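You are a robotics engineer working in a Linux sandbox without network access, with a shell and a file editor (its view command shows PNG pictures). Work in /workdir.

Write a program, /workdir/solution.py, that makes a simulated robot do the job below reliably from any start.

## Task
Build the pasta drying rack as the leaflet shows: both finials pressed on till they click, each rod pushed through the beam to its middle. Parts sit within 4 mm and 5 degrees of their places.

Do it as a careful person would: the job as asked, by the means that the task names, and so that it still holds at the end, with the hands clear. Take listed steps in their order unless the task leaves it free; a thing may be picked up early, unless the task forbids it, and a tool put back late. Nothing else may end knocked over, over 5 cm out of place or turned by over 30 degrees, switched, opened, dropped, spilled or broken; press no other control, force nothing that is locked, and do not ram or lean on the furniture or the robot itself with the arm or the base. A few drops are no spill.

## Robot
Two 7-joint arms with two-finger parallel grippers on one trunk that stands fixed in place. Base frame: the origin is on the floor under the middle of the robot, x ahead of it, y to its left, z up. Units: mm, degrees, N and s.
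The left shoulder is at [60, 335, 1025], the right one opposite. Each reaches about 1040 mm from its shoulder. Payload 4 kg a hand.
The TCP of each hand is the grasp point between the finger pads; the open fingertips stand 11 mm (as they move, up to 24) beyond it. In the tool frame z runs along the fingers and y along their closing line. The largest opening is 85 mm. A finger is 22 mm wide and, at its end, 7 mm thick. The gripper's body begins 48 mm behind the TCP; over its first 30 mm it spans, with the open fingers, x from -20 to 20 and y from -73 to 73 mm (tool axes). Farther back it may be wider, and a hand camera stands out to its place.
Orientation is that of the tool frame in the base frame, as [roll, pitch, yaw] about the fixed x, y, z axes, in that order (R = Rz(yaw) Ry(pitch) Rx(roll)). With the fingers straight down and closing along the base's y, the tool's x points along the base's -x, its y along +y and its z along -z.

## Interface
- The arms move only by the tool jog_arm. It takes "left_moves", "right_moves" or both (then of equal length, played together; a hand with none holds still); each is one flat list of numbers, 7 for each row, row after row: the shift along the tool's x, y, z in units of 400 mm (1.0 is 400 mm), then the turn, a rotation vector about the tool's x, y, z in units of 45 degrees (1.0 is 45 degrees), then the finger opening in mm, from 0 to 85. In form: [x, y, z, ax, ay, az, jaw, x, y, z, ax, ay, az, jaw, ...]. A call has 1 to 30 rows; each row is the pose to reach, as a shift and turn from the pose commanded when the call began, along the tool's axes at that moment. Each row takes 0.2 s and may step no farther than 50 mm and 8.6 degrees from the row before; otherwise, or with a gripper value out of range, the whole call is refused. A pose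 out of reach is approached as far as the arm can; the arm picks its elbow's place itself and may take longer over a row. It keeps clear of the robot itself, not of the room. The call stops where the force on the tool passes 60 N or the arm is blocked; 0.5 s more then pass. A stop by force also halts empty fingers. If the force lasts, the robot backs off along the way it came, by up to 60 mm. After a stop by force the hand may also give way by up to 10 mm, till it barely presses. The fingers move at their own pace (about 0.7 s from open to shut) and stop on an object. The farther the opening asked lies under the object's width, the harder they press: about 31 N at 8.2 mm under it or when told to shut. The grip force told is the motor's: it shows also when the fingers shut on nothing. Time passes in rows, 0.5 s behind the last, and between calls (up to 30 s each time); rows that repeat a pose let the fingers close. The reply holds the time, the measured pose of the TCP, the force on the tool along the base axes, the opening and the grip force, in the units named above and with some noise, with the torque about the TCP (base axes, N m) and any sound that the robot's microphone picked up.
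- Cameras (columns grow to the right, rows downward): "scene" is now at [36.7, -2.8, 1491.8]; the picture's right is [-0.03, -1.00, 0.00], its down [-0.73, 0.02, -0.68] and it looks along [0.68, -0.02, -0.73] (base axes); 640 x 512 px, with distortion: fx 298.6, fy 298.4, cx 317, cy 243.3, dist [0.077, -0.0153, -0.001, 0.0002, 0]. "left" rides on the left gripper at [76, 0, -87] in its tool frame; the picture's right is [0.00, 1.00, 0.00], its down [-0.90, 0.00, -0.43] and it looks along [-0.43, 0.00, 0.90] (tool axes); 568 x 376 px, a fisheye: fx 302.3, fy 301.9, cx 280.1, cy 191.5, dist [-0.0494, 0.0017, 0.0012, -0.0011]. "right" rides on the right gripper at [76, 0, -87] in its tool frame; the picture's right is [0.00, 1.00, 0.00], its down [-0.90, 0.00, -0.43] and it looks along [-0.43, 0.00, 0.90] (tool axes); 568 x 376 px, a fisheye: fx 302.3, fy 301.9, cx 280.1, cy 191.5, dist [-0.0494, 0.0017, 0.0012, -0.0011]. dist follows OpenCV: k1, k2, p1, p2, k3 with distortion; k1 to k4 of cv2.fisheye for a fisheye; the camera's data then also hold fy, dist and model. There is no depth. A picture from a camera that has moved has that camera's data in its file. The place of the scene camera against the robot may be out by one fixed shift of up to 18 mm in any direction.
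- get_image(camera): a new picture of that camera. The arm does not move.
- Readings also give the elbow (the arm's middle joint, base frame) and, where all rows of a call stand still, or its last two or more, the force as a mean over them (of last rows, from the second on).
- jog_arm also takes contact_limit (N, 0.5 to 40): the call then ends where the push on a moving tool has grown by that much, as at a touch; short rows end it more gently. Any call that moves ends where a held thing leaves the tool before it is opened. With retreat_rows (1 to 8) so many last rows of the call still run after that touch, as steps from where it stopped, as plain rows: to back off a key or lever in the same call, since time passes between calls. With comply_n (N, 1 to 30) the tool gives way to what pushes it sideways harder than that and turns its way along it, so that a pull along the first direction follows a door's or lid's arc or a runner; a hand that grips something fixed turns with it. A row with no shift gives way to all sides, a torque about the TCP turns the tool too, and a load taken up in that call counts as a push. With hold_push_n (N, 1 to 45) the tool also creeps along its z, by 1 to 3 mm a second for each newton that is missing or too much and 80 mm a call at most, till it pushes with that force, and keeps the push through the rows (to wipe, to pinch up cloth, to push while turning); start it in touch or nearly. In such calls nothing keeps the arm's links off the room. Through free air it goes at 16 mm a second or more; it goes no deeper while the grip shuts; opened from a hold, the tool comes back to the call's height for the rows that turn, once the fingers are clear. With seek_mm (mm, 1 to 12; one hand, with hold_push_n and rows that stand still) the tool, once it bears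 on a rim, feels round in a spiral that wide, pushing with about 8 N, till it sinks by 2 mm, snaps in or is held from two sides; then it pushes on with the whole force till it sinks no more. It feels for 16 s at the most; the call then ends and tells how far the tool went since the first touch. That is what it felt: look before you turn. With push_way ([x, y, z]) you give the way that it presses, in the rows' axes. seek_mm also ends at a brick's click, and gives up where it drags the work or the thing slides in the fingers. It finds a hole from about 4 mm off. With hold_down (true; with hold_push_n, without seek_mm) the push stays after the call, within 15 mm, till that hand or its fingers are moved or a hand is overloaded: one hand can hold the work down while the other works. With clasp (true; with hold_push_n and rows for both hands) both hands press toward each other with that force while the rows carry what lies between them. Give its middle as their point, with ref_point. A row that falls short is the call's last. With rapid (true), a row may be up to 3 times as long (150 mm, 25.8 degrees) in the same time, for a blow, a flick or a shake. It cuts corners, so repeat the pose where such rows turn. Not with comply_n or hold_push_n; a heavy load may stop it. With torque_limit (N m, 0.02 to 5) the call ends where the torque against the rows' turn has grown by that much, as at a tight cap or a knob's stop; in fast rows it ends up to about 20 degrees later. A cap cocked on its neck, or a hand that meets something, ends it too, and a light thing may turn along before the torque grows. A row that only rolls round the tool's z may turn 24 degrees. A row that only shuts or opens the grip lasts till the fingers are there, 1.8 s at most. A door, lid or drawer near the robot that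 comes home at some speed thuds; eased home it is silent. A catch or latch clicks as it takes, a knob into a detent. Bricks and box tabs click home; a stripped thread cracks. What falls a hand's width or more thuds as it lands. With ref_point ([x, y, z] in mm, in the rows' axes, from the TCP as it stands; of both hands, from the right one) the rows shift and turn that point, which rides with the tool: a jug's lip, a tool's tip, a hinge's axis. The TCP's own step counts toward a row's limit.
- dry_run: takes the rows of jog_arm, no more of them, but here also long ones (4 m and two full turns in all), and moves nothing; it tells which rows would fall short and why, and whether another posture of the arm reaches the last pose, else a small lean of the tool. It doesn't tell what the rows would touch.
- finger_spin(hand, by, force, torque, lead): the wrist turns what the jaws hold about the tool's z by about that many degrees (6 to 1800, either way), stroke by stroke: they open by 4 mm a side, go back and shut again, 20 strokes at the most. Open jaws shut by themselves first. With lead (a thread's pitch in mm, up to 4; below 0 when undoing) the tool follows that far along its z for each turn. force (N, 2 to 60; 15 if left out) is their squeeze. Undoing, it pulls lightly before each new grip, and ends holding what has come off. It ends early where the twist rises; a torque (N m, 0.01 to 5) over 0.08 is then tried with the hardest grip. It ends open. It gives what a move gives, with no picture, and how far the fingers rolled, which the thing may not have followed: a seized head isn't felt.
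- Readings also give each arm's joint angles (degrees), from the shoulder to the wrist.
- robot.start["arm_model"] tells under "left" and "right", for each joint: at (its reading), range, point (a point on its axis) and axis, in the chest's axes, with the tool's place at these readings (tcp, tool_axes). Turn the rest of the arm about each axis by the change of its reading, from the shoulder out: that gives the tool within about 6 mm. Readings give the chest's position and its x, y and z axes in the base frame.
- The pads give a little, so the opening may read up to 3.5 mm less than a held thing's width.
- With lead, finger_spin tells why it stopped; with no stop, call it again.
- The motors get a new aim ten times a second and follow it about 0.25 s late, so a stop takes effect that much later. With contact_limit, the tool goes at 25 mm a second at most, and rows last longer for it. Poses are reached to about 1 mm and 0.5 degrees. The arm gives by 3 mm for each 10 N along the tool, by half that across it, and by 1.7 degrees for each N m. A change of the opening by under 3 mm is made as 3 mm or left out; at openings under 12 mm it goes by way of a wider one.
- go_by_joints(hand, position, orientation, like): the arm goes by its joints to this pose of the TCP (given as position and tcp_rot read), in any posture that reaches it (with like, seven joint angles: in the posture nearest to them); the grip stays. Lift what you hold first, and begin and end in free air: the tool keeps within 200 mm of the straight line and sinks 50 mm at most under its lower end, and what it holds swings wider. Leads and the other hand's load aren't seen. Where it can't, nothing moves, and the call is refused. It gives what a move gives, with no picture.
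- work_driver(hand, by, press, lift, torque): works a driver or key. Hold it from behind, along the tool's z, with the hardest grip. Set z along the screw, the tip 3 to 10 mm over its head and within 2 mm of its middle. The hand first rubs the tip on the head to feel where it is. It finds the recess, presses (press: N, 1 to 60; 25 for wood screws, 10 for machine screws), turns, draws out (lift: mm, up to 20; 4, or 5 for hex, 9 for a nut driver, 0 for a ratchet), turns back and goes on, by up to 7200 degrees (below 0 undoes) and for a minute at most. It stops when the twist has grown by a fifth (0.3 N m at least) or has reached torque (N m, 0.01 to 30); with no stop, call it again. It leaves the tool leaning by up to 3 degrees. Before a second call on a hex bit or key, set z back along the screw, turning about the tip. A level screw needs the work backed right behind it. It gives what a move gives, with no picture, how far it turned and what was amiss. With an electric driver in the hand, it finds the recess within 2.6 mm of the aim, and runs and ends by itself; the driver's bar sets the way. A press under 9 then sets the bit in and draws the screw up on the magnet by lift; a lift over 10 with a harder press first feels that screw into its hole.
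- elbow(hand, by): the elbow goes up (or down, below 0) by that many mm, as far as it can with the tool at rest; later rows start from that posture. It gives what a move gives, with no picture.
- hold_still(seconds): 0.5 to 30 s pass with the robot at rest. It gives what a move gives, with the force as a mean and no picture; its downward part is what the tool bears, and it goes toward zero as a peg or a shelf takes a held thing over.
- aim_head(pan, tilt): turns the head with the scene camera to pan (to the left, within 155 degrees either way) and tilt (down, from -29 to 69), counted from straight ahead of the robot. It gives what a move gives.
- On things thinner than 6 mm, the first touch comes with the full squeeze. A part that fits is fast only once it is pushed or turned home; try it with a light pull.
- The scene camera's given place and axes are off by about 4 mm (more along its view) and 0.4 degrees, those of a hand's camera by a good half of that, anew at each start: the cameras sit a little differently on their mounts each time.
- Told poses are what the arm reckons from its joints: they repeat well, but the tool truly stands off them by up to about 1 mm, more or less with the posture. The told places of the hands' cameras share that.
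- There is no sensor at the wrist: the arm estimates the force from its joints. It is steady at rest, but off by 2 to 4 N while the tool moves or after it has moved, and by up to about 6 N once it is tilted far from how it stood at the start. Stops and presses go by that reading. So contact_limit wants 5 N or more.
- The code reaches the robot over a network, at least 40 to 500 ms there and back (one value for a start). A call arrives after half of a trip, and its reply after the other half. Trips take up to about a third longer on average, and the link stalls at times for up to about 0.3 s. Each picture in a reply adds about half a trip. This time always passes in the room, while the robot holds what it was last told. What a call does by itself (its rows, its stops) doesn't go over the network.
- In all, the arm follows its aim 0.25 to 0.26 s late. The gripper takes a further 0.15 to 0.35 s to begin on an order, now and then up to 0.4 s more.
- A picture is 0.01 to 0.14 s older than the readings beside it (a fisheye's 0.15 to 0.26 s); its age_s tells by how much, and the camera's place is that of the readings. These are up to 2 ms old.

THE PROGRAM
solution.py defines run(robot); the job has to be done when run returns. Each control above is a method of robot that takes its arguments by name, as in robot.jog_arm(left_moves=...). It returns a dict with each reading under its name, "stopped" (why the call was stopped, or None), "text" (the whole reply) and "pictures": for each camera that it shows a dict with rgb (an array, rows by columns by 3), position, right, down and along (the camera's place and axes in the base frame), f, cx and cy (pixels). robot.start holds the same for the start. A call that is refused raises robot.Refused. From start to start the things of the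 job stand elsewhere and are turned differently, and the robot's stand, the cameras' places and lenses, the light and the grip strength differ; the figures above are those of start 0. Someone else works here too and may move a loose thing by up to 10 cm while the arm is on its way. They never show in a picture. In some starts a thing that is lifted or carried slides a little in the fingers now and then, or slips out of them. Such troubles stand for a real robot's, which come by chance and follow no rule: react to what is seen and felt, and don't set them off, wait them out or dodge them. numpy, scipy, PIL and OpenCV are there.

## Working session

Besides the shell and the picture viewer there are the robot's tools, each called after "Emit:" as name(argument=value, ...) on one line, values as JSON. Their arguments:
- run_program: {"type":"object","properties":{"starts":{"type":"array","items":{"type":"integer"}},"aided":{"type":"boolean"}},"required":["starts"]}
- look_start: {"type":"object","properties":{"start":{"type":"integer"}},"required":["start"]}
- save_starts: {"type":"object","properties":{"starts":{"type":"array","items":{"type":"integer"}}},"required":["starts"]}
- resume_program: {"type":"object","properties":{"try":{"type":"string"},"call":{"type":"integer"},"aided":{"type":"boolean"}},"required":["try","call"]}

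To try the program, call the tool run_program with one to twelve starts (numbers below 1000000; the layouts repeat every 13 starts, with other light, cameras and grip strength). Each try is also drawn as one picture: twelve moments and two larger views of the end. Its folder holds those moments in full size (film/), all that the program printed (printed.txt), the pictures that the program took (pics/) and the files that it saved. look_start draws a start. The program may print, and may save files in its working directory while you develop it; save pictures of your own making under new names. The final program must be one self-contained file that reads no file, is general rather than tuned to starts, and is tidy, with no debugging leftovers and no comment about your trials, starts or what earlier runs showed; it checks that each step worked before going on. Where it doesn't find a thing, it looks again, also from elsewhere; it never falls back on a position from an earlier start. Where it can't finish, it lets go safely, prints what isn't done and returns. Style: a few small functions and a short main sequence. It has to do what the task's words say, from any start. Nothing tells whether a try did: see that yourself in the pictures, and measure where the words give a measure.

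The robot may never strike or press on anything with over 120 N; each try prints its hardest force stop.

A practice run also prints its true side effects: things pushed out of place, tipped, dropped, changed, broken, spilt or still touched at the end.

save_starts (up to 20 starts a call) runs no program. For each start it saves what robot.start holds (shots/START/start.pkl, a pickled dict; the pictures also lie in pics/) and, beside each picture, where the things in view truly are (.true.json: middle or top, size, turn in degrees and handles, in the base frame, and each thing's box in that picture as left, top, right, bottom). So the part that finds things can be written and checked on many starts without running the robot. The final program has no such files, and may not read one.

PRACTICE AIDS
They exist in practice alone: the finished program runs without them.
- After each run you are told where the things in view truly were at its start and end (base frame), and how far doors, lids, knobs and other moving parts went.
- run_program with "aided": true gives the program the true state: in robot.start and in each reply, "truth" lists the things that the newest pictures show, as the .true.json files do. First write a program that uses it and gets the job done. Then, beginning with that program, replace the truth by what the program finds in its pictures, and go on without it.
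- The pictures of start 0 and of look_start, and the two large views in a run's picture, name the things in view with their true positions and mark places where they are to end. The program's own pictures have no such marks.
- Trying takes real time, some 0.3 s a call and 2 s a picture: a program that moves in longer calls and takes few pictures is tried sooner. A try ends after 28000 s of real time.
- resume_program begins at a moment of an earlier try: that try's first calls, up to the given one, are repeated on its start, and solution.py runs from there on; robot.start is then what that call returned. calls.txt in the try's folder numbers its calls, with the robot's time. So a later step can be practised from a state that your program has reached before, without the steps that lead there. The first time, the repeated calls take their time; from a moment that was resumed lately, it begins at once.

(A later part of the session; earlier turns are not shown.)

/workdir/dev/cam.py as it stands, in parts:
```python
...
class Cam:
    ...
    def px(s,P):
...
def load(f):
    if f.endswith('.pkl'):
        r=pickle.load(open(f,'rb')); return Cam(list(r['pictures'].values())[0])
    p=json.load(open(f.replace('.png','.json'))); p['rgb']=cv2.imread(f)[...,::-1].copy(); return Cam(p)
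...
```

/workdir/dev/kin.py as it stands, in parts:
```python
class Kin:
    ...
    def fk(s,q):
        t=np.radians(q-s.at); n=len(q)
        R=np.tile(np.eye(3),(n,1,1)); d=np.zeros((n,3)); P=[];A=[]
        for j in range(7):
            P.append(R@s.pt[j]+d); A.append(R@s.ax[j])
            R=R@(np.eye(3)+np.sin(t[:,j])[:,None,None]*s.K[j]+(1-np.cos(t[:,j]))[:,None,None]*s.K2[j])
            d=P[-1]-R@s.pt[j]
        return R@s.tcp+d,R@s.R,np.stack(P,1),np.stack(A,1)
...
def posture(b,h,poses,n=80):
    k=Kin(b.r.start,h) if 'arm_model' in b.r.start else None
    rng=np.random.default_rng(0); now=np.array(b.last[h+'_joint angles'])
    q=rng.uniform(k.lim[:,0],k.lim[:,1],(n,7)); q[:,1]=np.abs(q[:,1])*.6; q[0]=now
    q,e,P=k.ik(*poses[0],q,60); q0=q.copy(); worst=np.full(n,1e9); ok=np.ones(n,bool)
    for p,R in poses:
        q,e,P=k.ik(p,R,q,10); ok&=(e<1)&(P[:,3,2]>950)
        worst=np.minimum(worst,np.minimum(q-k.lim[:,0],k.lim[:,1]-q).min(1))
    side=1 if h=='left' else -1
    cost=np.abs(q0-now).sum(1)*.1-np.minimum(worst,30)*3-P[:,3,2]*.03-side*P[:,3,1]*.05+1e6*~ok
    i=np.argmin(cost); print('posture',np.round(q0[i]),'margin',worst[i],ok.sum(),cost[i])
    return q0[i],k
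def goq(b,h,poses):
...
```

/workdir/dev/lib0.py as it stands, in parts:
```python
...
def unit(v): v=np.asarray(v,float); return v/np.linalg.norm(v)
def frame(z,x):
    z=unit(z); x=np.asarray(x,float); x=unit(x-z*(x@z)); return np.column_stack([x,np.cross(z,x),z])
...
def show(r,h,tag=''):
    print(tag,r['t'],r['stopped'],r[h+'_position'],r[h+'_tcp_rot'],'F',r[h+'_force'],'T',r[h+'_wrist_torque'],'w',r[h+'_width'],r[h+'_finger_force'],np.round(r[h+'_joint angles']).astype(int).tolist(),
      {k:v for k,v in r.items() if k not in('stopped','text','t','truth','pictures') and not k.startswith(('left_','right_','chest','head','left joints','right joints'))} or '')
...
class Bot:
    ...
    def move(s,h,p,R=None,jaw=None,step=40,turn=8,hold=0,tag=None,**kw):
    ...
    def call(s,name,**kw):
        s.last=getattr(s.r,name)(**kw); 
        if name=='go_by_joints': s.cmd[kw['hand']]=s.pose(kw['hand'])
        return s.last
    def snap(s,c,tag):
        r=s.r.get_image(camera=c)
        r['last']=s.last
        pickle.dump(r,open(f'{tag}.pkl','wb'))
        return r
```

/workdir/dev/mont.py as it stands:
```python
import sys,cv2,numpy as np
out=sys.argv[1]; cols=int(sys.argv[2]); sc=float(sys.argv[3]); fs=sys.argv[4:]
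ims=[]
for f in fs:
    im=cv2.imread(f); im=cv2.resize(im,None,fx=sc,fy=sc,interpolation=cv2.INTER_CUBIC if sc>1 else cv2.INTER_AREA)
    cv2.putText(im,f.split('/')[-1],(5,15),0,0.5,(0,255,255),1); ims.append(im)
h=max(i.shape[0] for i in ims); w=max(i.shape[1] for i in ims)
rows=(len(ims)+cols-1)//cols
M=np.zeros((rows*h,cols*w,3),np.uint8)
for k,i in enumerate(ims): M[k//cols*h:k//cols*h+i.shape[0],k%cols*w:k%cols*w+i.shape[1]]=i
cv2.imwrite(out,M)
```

View /workdir/pics/a.png

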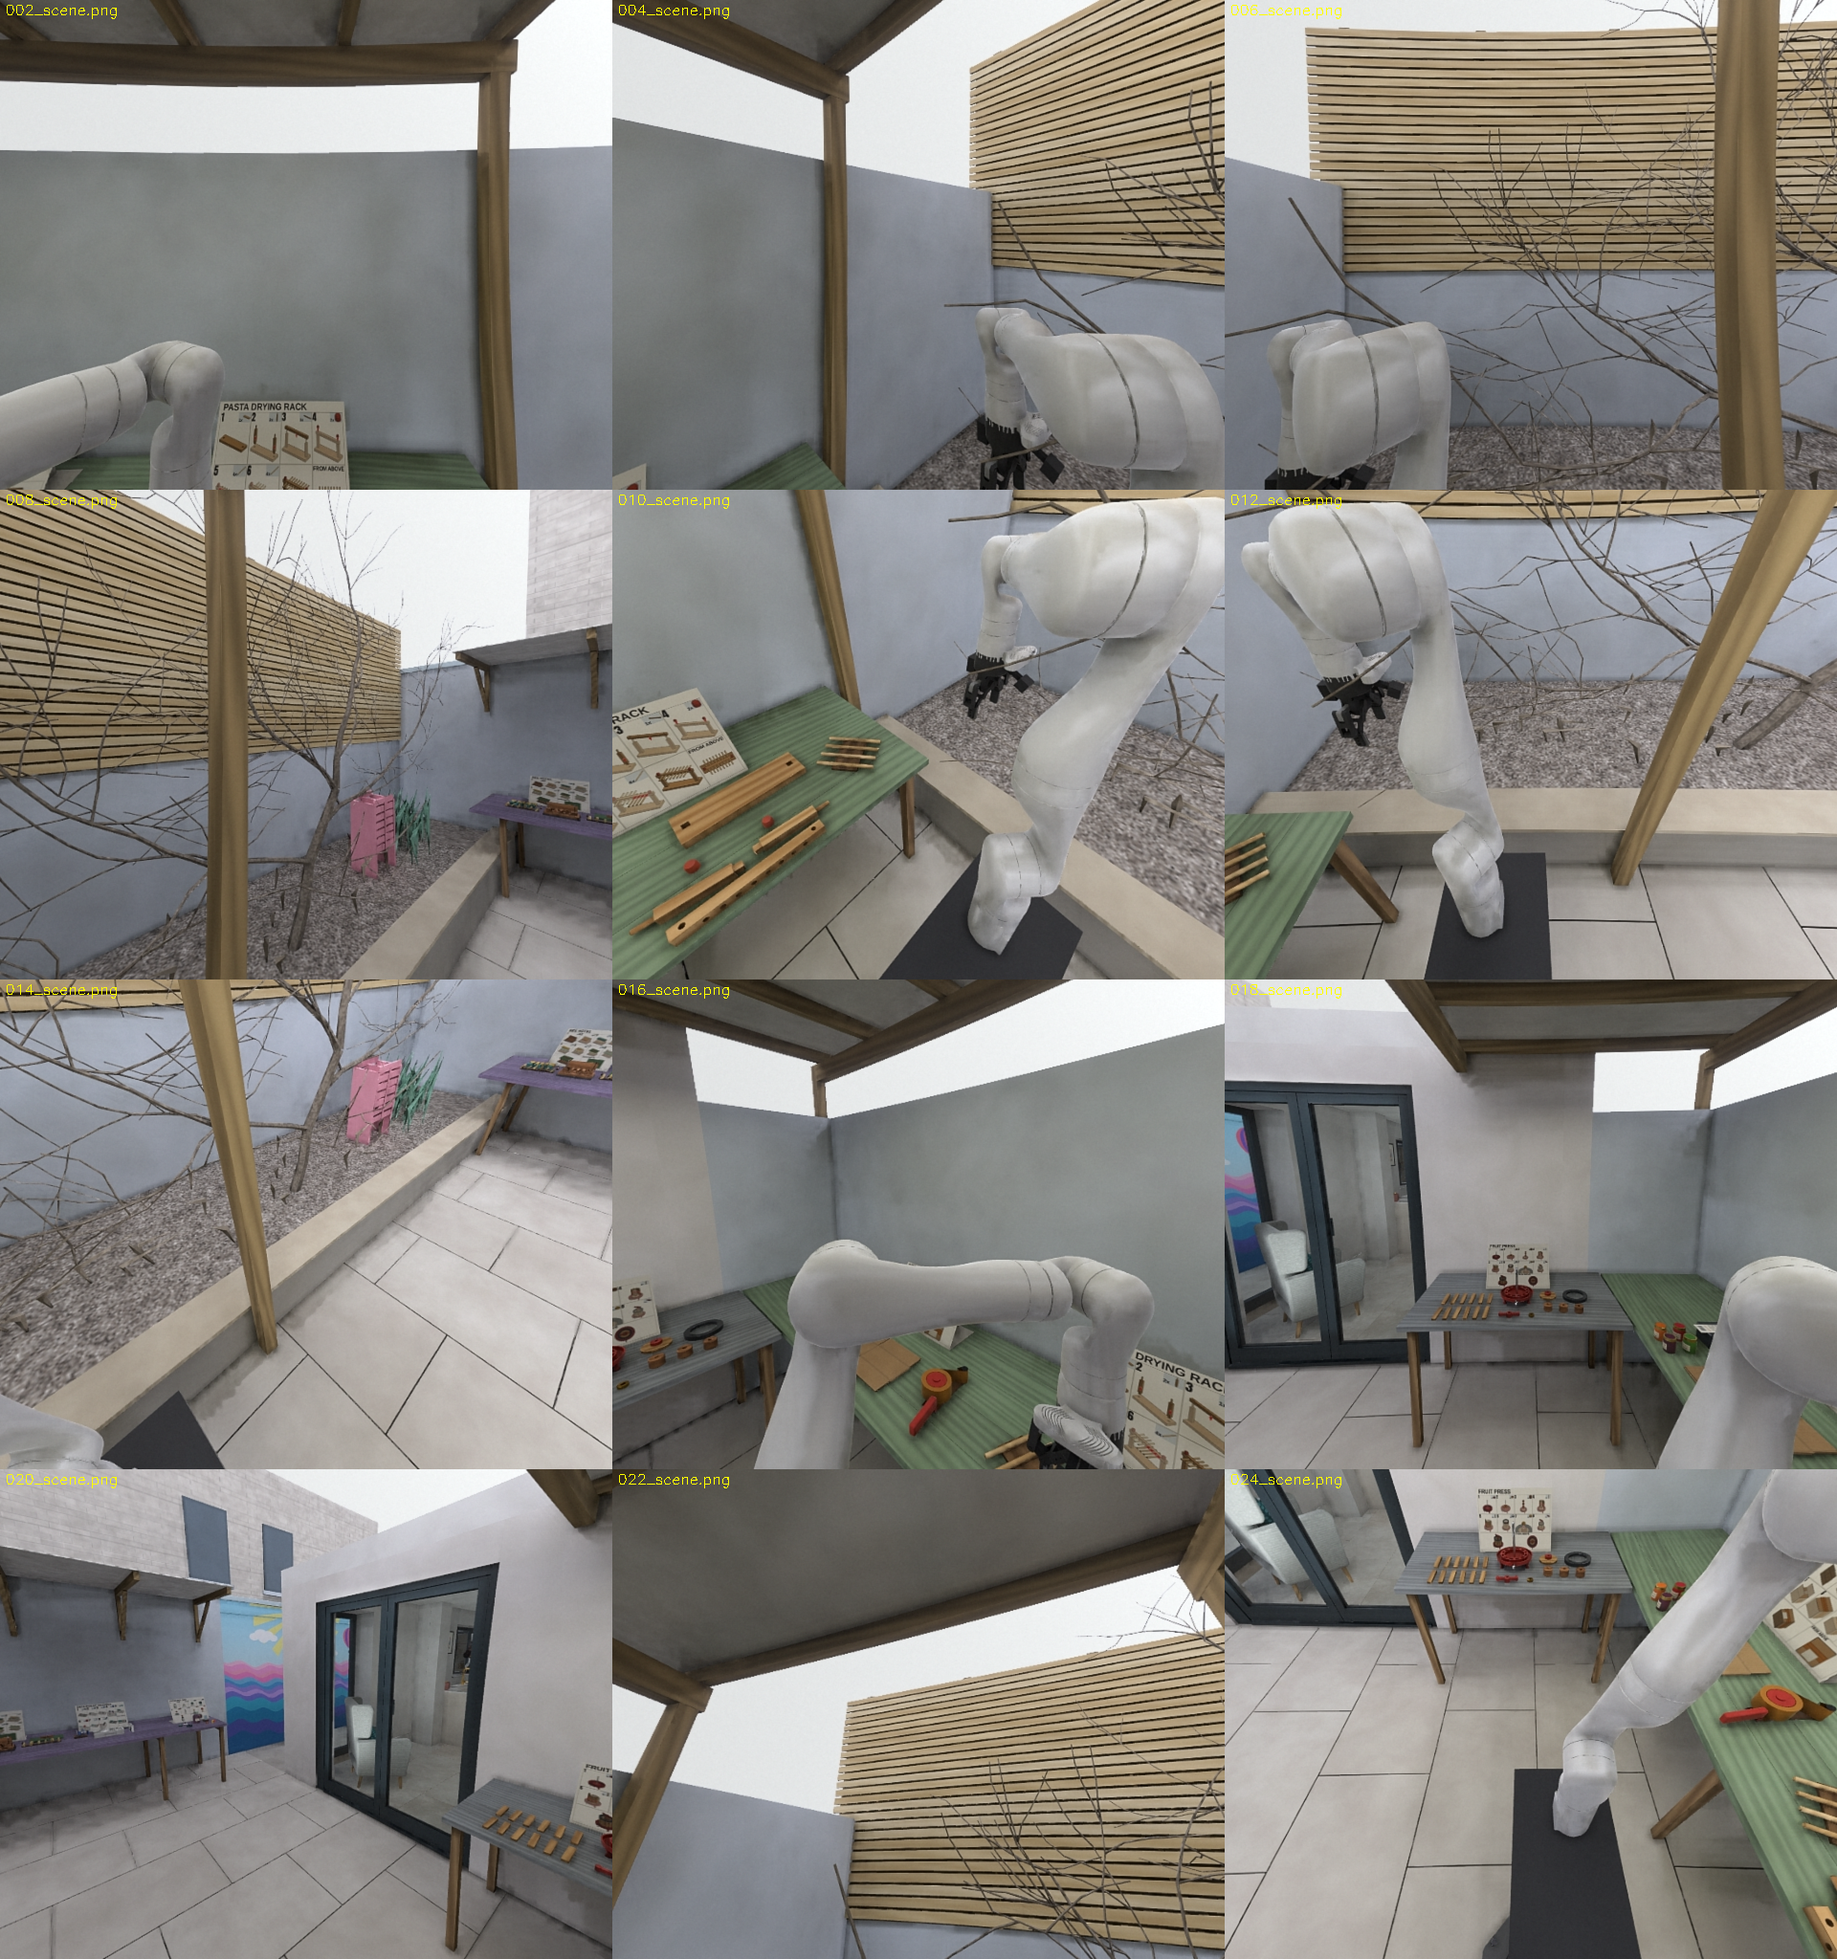

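```bash
cd /workdir; cat > dev/e3.py <<'EOF'
def lookpose(eye,tgt,up=Z):
    a=unit(np.asarray(tgt,float)-eye); d=-unit(up-a*(up@a))
    z=0.9028*a-0.43*d; x=-0.43*a-0.9028*d
    R=frame(z,x); return np.asarray(eye,float)-R@[76,0,-87],R
def run(robot):
    b=Bot(robot)
    b.call('aim_head',pan=-70,tilt=25); b.snap('scene','s0')
    for i,eye in enumerate([(250,50,1300),(500,0,1300),(650,-100,1300),(450,-50,1100),(450,-50,1500)]):
        p,R=lookpose(np.array(eye,float),(230,-500,1280))
        goq(b,'left',[(p,R)]); b.snap('left',f'l{i}')
EOF
cat dev/lib0.py dev/kin.py dev/e3.py > solution.py
```

```text
(no output)
```

Emit:
run_program(starts=[0], aided=true)

```text
start 0: the program crashed; ended at 6 s after 4 calls; force stops 0; side effects: none; picture: runs/008_start0/film.png
truly, at the start (base frame, mm): pasta rack base middle [794.0, -82.0, 753.0], turned -87.0 degrees; rack upright middle [584.0, 108.0, 754.0], turned -97.0 degrees; rack upright middle [584.0, -137.0, 754.0], turned -92.0 degrees; rack beam middle [523.0, -15.0, 755.0], turned 90.0 degrees; drying rod middle [739.0, 395.0, 756.0], turned -112.0 degrees; drying rod middle [723.0, 357.0, 756.0], turned -112.0 degrees; drying rod middle [707.0, 318.0, 756.0], turned -112.0 degrees; drying rod middle [691.0, 279.0, 756.0], turned -112.0 degrees; drying rod middle [670.0, -365.0, 756.0], turned -51.0 degrees; drying rod middle [696.0, -397.0, 756.0], turned -51.0 degrees; drying rod middle [723.0, -430.0, 756.0], turned -51.0 degrees; drying rod middle [749.0, -463.0, 756.0], turned -51.0 degrees; rack finial middle [662.0, 90.0, 754.0], turned -144.0 degrees; rack finial middle [649.0, -89.0, 754.0], turned -161.0 degrees
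truly, at the end (base frame, mm): pasta rack base middle [794.0, -82.0, 753.0], turned -87.0 degrees; rack upright middle [584.0, 108.0, 754.0], turned -97.0 degrees; rack upright middle [584.0, -137.0, 754.0], turned -92.0 degrees; rack beam middle [523.0, -15.0, 755.0], turned 90.0 degrees; drying rod middle [739.0, 395.0, 756.0], turned -112.0 degrees; drying rod middle [723.0, 357.0, 756.0], turned -112.0 degrees; drying rod middle [707.0, 318.0, 756.0], turned -112.0 degrees; drying rod middle [691.0, 279.0, 756.0], turned -112.0 degrees; drying rod middle [670.0, -365.0, 756.0], turned -51.0 degrees; drying rod middle [696.0, -397.0, 756.0], turned -51.0 degrees; drying rod middle [723.0, -430.0, 756.0], turned -51.0 degrees; drying rod middle [749.0, -463.0, 756.0], turned -51.0 degrees; rack finial middle [662.0, 90.0, 754.0], turned -144.0 degrees; rack finial middle [649.0, -89.0, 754.0], turned -161.0 degrees
posture [  -8.   20.  -45.  142. -122.   89.  168.] margin 2.6744088552093785 52 -43.573214433302496
path z [1087. 1073. 1064. 1061. 1062. 1069. 1079. 1093. 1109. 1128. 1147. 1168.
 1188. 1207. 1224. 1239. 1252. 1260. 1266. 1267. 1265.]
gbj [ 149.4  -21.2 1147.5] [ -2.  18. -36. 113. -58.  86. 158.] 6.0 None [149.8, -21.1, 1147.3] [-121.6, -54.7, 157.1] F [3.4, 2.7, -1.1] T [0.04, 0.12, 0.18] w 85.3 0.1 [-2, 18, -37, 112, -58, 86, 158] 
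Traceback (most recent call last):
  File "solution.py", line 102, in run
    goq(b,'left',[(p,R)]); b.snap('left',f'l{i}')
    ~~~^^^^^^^^^^^^^^^^^^
  File "solution.py", line 91, in goq
    r=b.call('go_by_joints',hand=h,position=p[0].tolist(),orientation=Rot.from_matrix(R[0]).as_euler('xyz',degrees=True).tolist(),like=qi.tolist())
  File "solution.py", line 40, in call
    s.last=getattr(s.r,name)(**kw);
           ~~~~~~~~~~~~~~~~~^^^^^^
Refused: it found no way there; nothing moved
```

```bash
cd /workdir; D=$(ls -d runs/* | tail -1); python3 dev/mont.py pics/a.png 2 1.6 $(ls $D/pics/*.png | grep -v 000_)
```

```text
(no output)
```

View /workdir/pics/a.png

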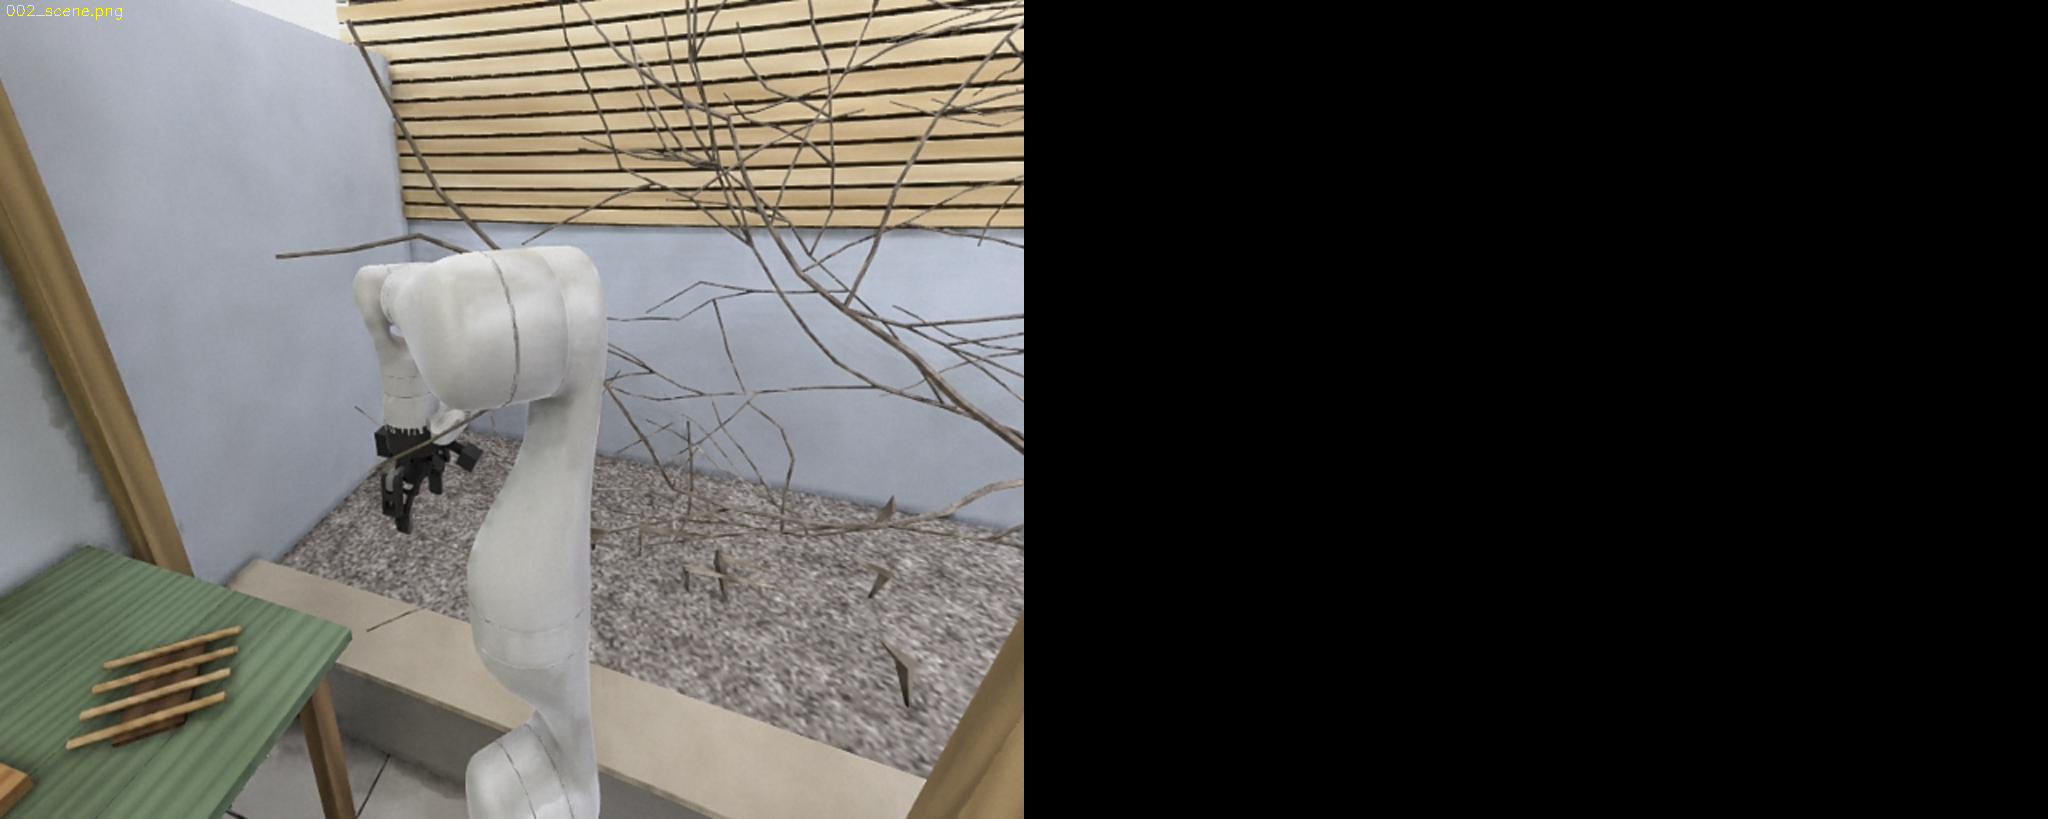

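```bash
cd /workdir; cat > dev/e3.py <<'EOF'
def lookpose(eye,tgt,up=Z):
    a=unit(np.asarray(tgt,float)-eye); d=-unit(up-a*(up@a))
    z=0.9028*a-0.43*d; x=-0.43*a-0.9028*d
    R=frame(z,x); return np.asarray(eye,float)-R@[76,0,-87],R
def run(robot):
    b=Bot(robot)
    b.call('aim_head',pan=-70,tilt=25); b.snap('scene','s0')
    for i,eye in enumerate([(450,100,1300),(600,0,1300),(650,-100,1400),(550,-50,1150),(500,0,1550)]):
        p,R=lookpose(np.array(eye,float),(230,-500,1280),-Z)
        try:
            goq(b,'left',[(p,R)]); b.snap('left',f'l{i}')
        except robot.Refused as e: print(e)
EOF
cat dev/lib0.py dev/kin.py dev/e3.py > solution.py
```

```text
(no output)
```

Emit:
run_program(starts=[0], aided=true)

```text
start 0: the program ran to its end; ended at 55 s after 21 calls; force stops 0; side effects: none; picture: runs/009_start0/film.png
truly, at the start (base frame, mm): pasta rack base middle [794.0, -82.0, 753.0], turned -87.0 degrees; rack upright middle [584.0, 108.0, 754.0], turned -97.0 degrees; rack upright middle [584.0, -137.0, 754.0], turned -92.0 degrees; rack beam middle [523.0, -15.0, 755.0], turned 90.0 degrees; drying rod middle [739.0, 395.0, 756.0], turned -112.0 degrees; drying rod middle [723.0, 357.0, 756.0], turned -112.0 degrees; drying rod middle [707.0, 318.0, 756.0], turned -112.0 degrees; drying rod middle [691.0, 279.0, 756.0], turned -112.0 degrees; drying rod middle [670.0, -365.0, 756.0], turned -51.0 degrees; drying rod middle [696.0, -397.0, 756.0], turned -51.0 degrees; drying rod middle [723.0, -430.0, 756.0], turned -51.0 degrees; drying rod middle [749.0, -463.0, 756.0], turned -51.0 degrees; rack finial middle [662.0, 90.0, 754.0], turned -144.0 degrees; rack finial middle [649.0, -89.0, 754.0], turned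 -161.0 degrees
truly, at the end (base frame, mm): pasta rack base middle [794.0, -82.0, 753.0], turned -87.0 degrees; rack upright middle [584.0, 108.0, 754.0], turned -97.0 degrees; rack upright middle [584.0, -137.0, 754.0], turned -92.0 degrees; rack beam middle [523.0, -15.0, 755.0], turned 90.0 degrees; drying rod middle [739.0, 395.0, 756.0], turned -112.0 degrees; drying rod middle [723.0, 357.0, 756.0], turned -112.0 degrees; drying rod middle [707.0, 318.0, 756.0], turned -112.0 degrees; drying rod middle [691.0, 279.0, 756.0], turned -112.0 degrees; drying rod middle [670.0, -365.0, 756.0], turned -51.0 degrees; drying rod middle [696.0, -397.0, 756.0], turned -51.0 degrees; drying rod middle [723.0, -430.0, 756.0], turned -51.0 degrees; drying rod middle [749.0, -463.0, 756.0], turned -51.0 degrees; rack finial middle [662.0, 90.0, 754.0], turned -144.0 degrees; rack finial middle [649.0, -89.0, 754.0], turned -161.0 degrees
30. 1270. 1317. 1367. 1415. 1459. 1493. 1515. 1522. 1514. 1490. 1453.
 1403. 1346. 1283. 1221. 1162. 1111. 1071. 1044. 1033.]
gbj [ 440.2 -400.  1458.7] [  42.   62.  -57.    4.  -39.   57. -129.] 25.1 None [439.3, -400.8, 1458.0] [-47.9, 65.3, -158.1] F [2.3, 1.5, -0.2] T [0.57, -0.02, 0.28] w 85.3 0.1 [43, 62, -58, 2, -36, 58, -130] 
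gbj [ 548.9 -466.3 1490.4] [  57.   63.  -58.    3.  -62.   -1. -142.] 28.8 None [549.2, -465.9, 1490.5] [-64.7, 8.2, -145.8] F [1.7, 0.8, 1.3] T [0.89, 0.1, 0.22] w 85.3 0.1 [57, 63, -67, 3, -56, -1, -139] 
gbj [ 473.5 -481.9 1220.6] [  72.   64.  -60.    3.  -85.  -59. -154.] 32.5 None [473.9, -482.1, 1220.7] [-117.3, -25.5, -118.2] F [-1.4, -1.4, 0.6] T [0.31, 0.15, 0.42] w 85.3 0.1 [72, 64, -66, 3, -80, -59, -154] 
it found no way there; nothing moved
posture [   3.   69.  -90.   40.    1.   85. -107.] margin 31.75817812928244 70 -100.93802626297813
path z [1221. 1248. 1275. 1302. 1328. 1351. 1371. 1387. 1399. 1406. 1408. 1405.
 1397. 1385. 1368. 1346. 1322. 1295. 1266. 1236. 1206.]
gbj [ 622.9 -460.8 1381.9] [  49.   66.  -74.   15.  -53.  -11. -138.] 35.7 None [623.5, -460.4, 1382.2] [-76.6, 7.6, -142.4] F [1.0, -0.5, 0.7] T [0.63, 0.35, 0.25] w 85.3 0.1 [49, 66, -72, 15, -54, -11, -139] 
gbj [ 575.2 -365.1 1379.5] [  26.   68.  -82.   27.  -26.   37. -123.] 38.9 None [575.5, -364.7, 1379.4] [-56.9, 55.6, -154.3] F [3.0, 0.7, 1.2] T [0.67, -0.18, 0.02] w 85.3 0.1 [26, 67, -77, 28, -32, 38, -121] 
gbj [ 491.4 -132.4 1205.9] [   3.   69.  -90.   40.    1.   85. -107.] 42.0 None [491.3, -131.9, 1205.8] [180.0, 77.9, 54.9] F [2.6, 1.6, -0.8] T [0.32, -0.07, 0.0] w 85.3 0.0 [2, 68, -84, 40, -5, 85, -105] 
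posture [ 45.  89. -20.   2. -86. 117.  99.] margin 31.585631777648416 0 999909.4405325912
path z [1206. 1198. 1191. 1185. 1178. 1172. 1167. 1161. 1156. 1151. 1147. 1142.
 1138. 1134. 1130. 1127. 1123. 1120. 1116. 1113. 1109.]
gbj [ 461.4 -197.7 1163.1] [ 17.  75. -63.  28. -32.  95. -37.] 46.4 None [461.5, -197.5, 1163.3] [88.2, 35.0, -47.4] F [1.7, 1.3, -0.7] T [0.33, 0.04, 0.46] w 85.3 0.0 [16, 75, -63, 28, -32, 95, -37] 
gbj [ 401.8 -253.2 1132.7] [ 31.  82. -42.  15. -59. 106.  31.] 50.5 None [401.8, -253.1, 1132.6] [77.4, -29.9, -50.2] F [3.8, 1.5, 0.0] T [0.27, -0.16, 0.36] w 85.3 0.0 [30, 82, -45, 15, -56, 106, 31] 
gbj [ 287.3 -278.9 1109.2] [ 45.  89. -20.   2. -86. 117.  99.] 54.7 None [286.9, -279.1, 1109.4] [-44.7, -68.7, 63.0] F [5.4, 0.0, 0.4] T [0.3, -0.49, 0.27] w 85.3 0.0 [45, 89, -27, 3, -79, 117, 100]
```

```bash
cd /workdir; D=$(ls -d runs/* | tail -1); python3 dev/mont.py pics/a.png 2 1.6 $(ls $D/pics/*left.png | grep -v 000_)
```

```text
(no output)
```

View /workdir/pics/a.png

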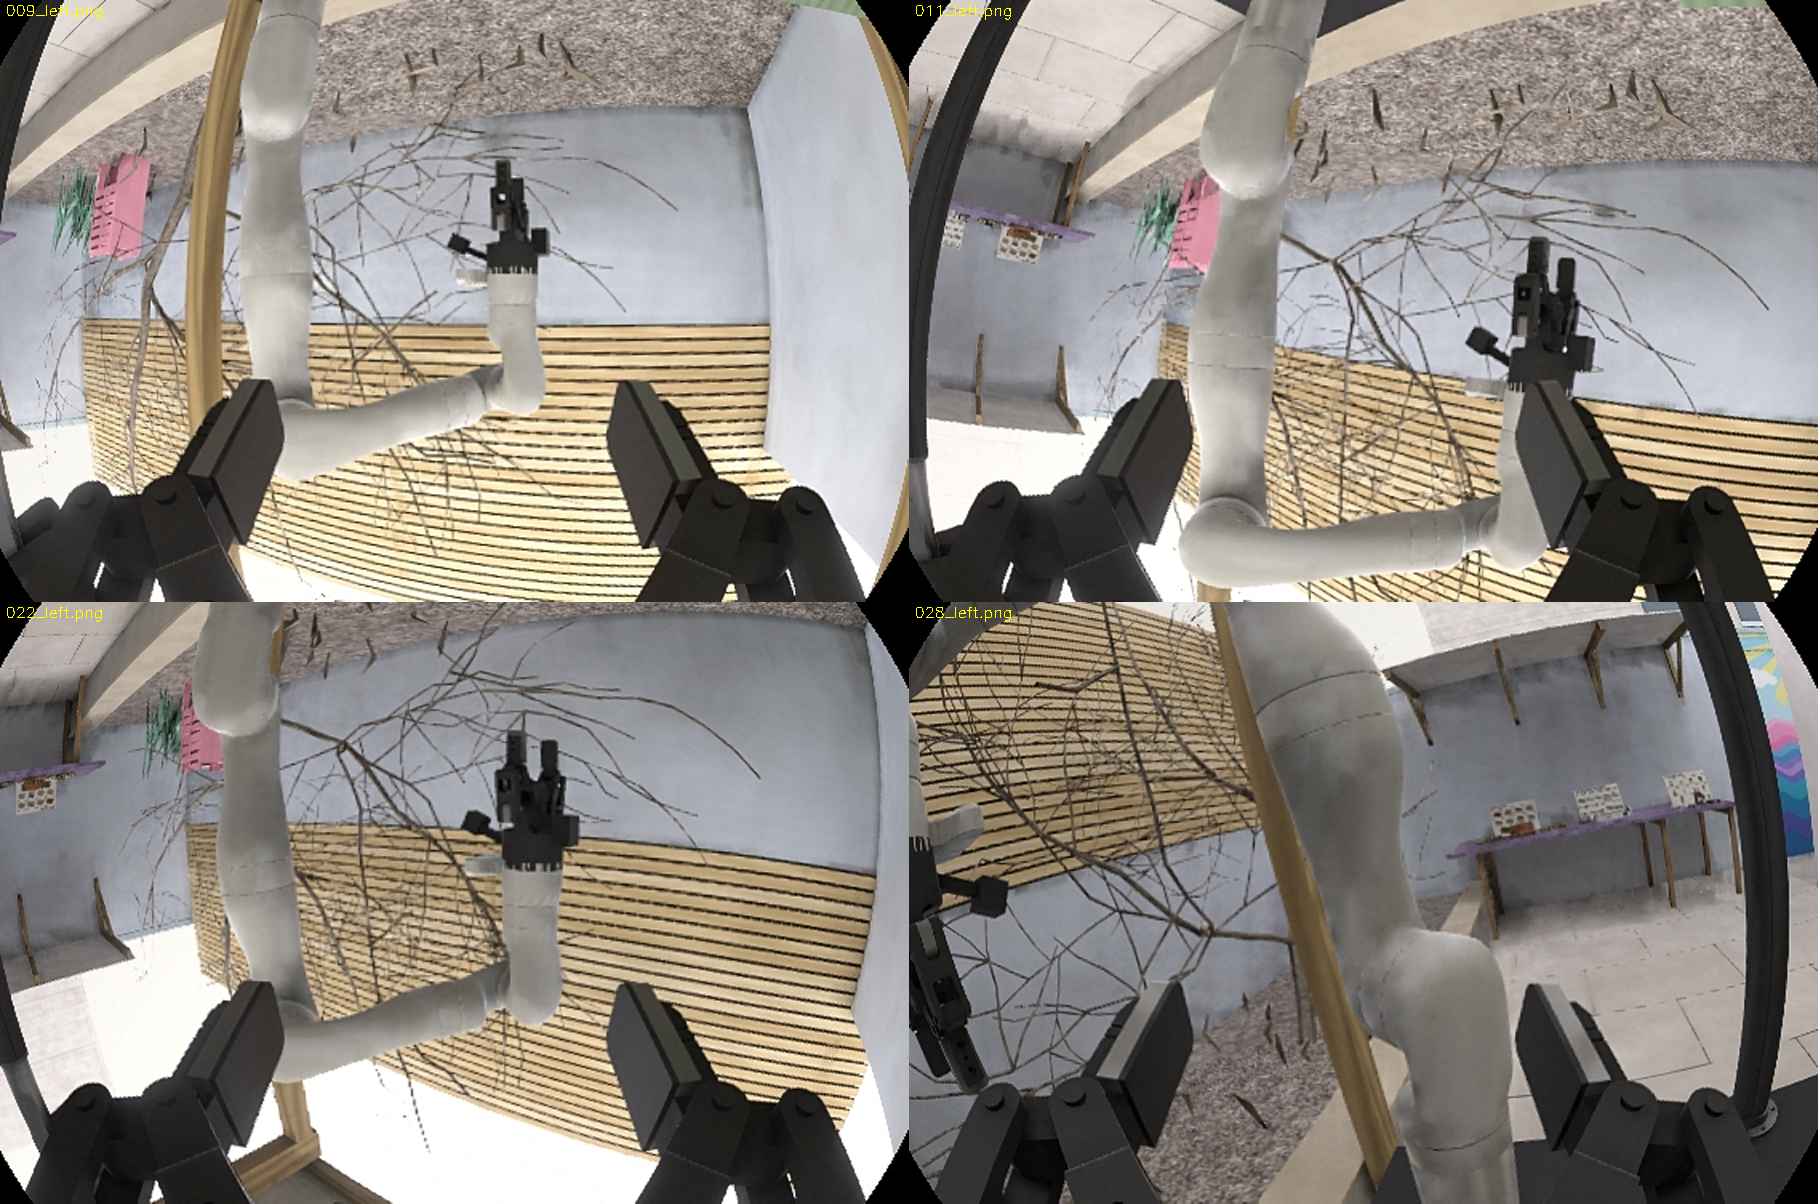

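```bash
cd /workdir; cat >> dev/cam.py <<'EOF'
def ray(c,uv):
    uv=np.asarray(uv,float).reshape(-1,1,2); K=np.array([[c.f[0],0,c.c[0]],[0,c.f[1],c.c[1]],[0,0,1]])
    xy=(cv2.fisheye.undistortPoints(uv,K,c.k) if c.fish else cv2.undistortPoints(uv,K,c.k))[:,0]
    d=np.column_stack([xy,np.ones(len(xy))])@c.A
    return d/np.linalg.norm(d,axis=1)[:,None]
def tri(obs):
    A=0;b=0
    for c,uv in obs:
        d=ray(c,uv)[0]; M=np.eye(3)-np.outer(d,d); A=A+M; b=b+M@c.o
    p=np.linalg.solve(A,b); return p,[np.round(c.px(p)-uv,1).tolist() for c,uv in obs]
EOF
cat > dev/t2.py <<'EOF'
import sys; sys.path.insert(0,'dev')
from cam import *
L=lambda n: load(f'runs/007_start0/pics/{n:03d}_scene.png')
for n in (4,6,10,12): print(L(n).o)
s=load('runs/008_start0/pics/002_scene.png')
print('A',tri([(L(4),(387,484)),(L(12),(93,223)),(L(10),(373,193))]))
print('B',tri([(L(4),(347,319)),(L(10),(352,32)),(s,(277/1.6,257/1.6))]))
print('C',tri([(L(4),(398,203)),(L(6),(69,208)),(s,(350/1.6,20/1.6))]))
EOF
python3 dev/t2.py; cat runs/006_start0/printed.txt | grep -o "\[[-0-9, ]*\] {'the right[^}]*}" | cut -c1-100; python3 dev/mont.py pics/a.png 2 1.6 shots/0/pics/000_right.png shots/5/pics/000_right.png shots/12/pics/000_right.png shots/10/pics/000_right.png
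```

```text
[  21.4  -77.1 1579.8]
[ -56.1 -109.3 1579.8]
[  14.6  -70.4 1503.7]
[ -55.9  -99.7 1503.7]
A (array([ 261.14629837, -452.38526326, 1242.95400038]), [[-0.9, -0.1], [0.2, 0.8], [0.9, -0.6]])
B (array([ 341.71910832, -465.57930569, 1452.40843893]), [[-0.6, 0.4], [0.5, 0.5], [0.1, -0.9]])
C (array([ 282.53073523, -535.15829904, 1636.92996279]), [[1.9, 6.4], [-0.5, -6.8], [-2.5, -1.8]])
[-36, 25, -24, 87, -4, 70, -26] {'the right upper arm leant on something, up to 52 N': '', 'hardest 
[-37, 24, -26, 90, -4, 68, -22] {'the right upper arm leant on something, up to 144 N': '', 'hardest
[-37, 23, -30, 91, -4, 66, -10] {'the right upper arm leant on something, up to 151 N': '', 'hardest
[-32, 23, -35, 131, -7, 21, -5] {'the right upper arm leant on something, up to 122 N': '', 'hardest
[-33, 23, -38, 130, -6, 18, 0] {'the right upper arm leant on something, up to 167 N': '', 'hardest 
[-33, 22, -40, 131, -6, 17, 1] {'the right upper arm leant on something, up to 59 N': '', 'hardest p
[-30, 23, -40, 122, 4, 20, 27] {'the right upper arm leant on something, up to 67 N': '', 'hardest p
[-26, 22, -39, 116, 13, 22, 47] {'the right upper arm leant on something, up to 83 N': '', 'hardest 
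[-19, 22, -35, 116, 15, 20, 42] {'the right upper arm leant on something, up to 22 N': '', 'hardest 
[-5, 28, -29, 102, 50, 29, 71] {'the right upper arm leant on something, up to 73 N': '', 'hardest p
[-46, 18, -54, 114, 56, 15, 133] {'the right upper arm leant on something, up to 114 N': '', 'hardes
```

View /workdir/pics/a.png

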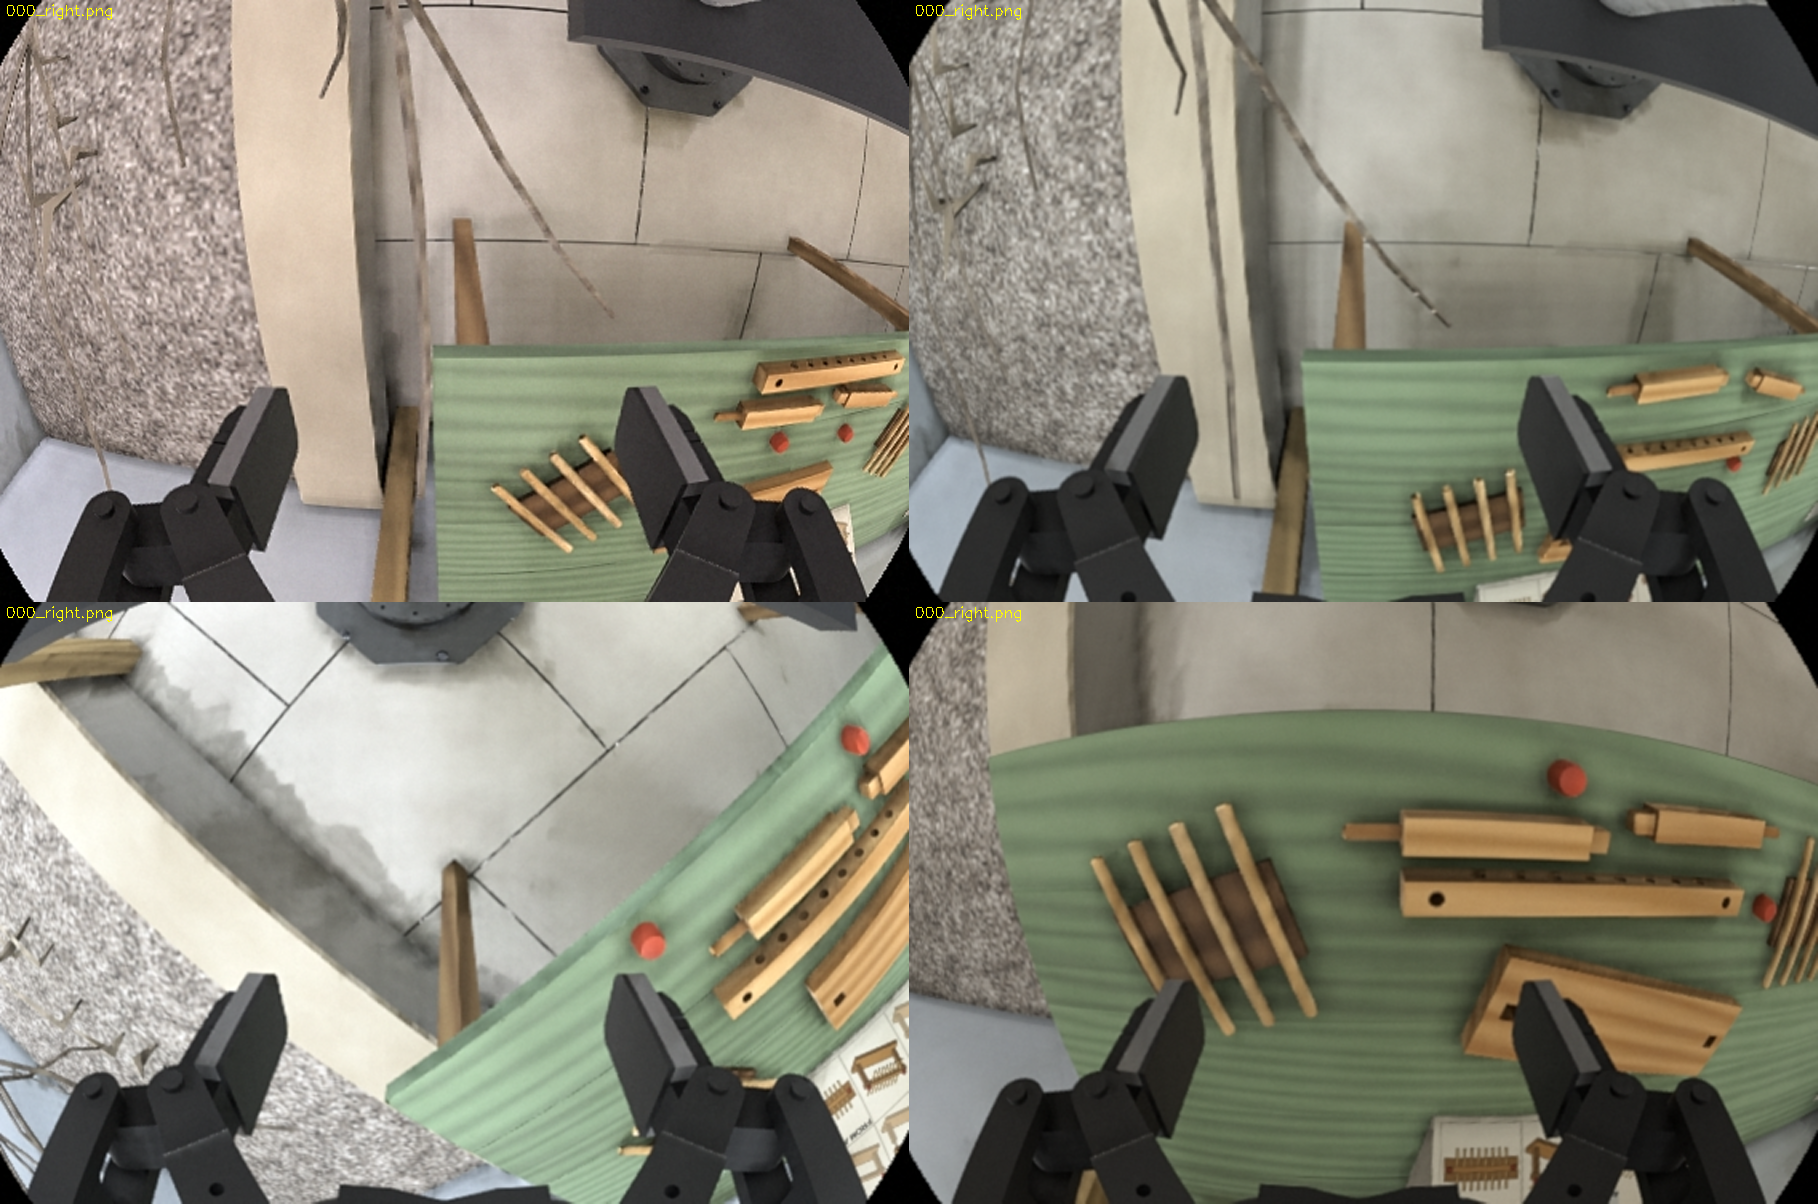

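```bash
cd /workdir; cat > dev/e3.py <<'EOF'
def lookpose(eye,tgt,up=Z):
    a=unit(np.asarray(tgt,float)-eye); d=-unit(up-a*(up@a))
    z=0.9028*a-0.43*d; x=-0.43*a-0.9028*d
    R=frame(z,x); return np.asarray(eye,float)-R@[76,0,-87],R
def gq(b,h,q):
    k=Kin(b.r.start,h); q=np.array(q,float); p,R,_,_=k.fk(q[None])
    r=b.call('go_by_joints',hand=h,position=p[0].tolist(),orientation=Rot.from_matrix(R[0]).as_euler('xyz',degrees=True).tolist(),like=q.tolist())
    b.cmd[h]=(p[0],R[0]); show(r,h,f'gbj {np.round(p[0],1)} {np.round(q)}')
def run(robot):
    b=Bot(robot)
    b.move('left',[450,400,1100])
    b.move('right',[500,-300,1000])
    gq(b,'right',[50,50,70,70,-40,60,-150])
    gq(b,'right',[50,80,80,60,-60,40,-150])
    for pan,tilt in [(-50,20),(-90,20),(-130,20),(-50,60),(-90,60),(-130,60)]:
        b.call('aim_head',pan=pan,tilt=tilt); b.snap('scene','s0')
    for i,eye in enumerate([(450,100,1300),(600,0,1300),(500,-100,1400),(300,-50,1400),(300,-150,1250)]):
        p,R=lookpose(np.array(eye,float),(200,-500,1180),-Z)
        try:
            goq(b,'left',[(p,R)]); b.snap('left',f'l{i}')
        except robot.Refused as e: print(e)
EOF
sed -i 's/    i=np.argmin(cost); print/    if not ok.any(): raise b.r.Refused("no posture")\n    i=np.argmin(cost); print/' dev/kin.py
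cat dev/lib0.py dev/kin.py dev/e3.py > solution.py
```

```text
(no output)
```

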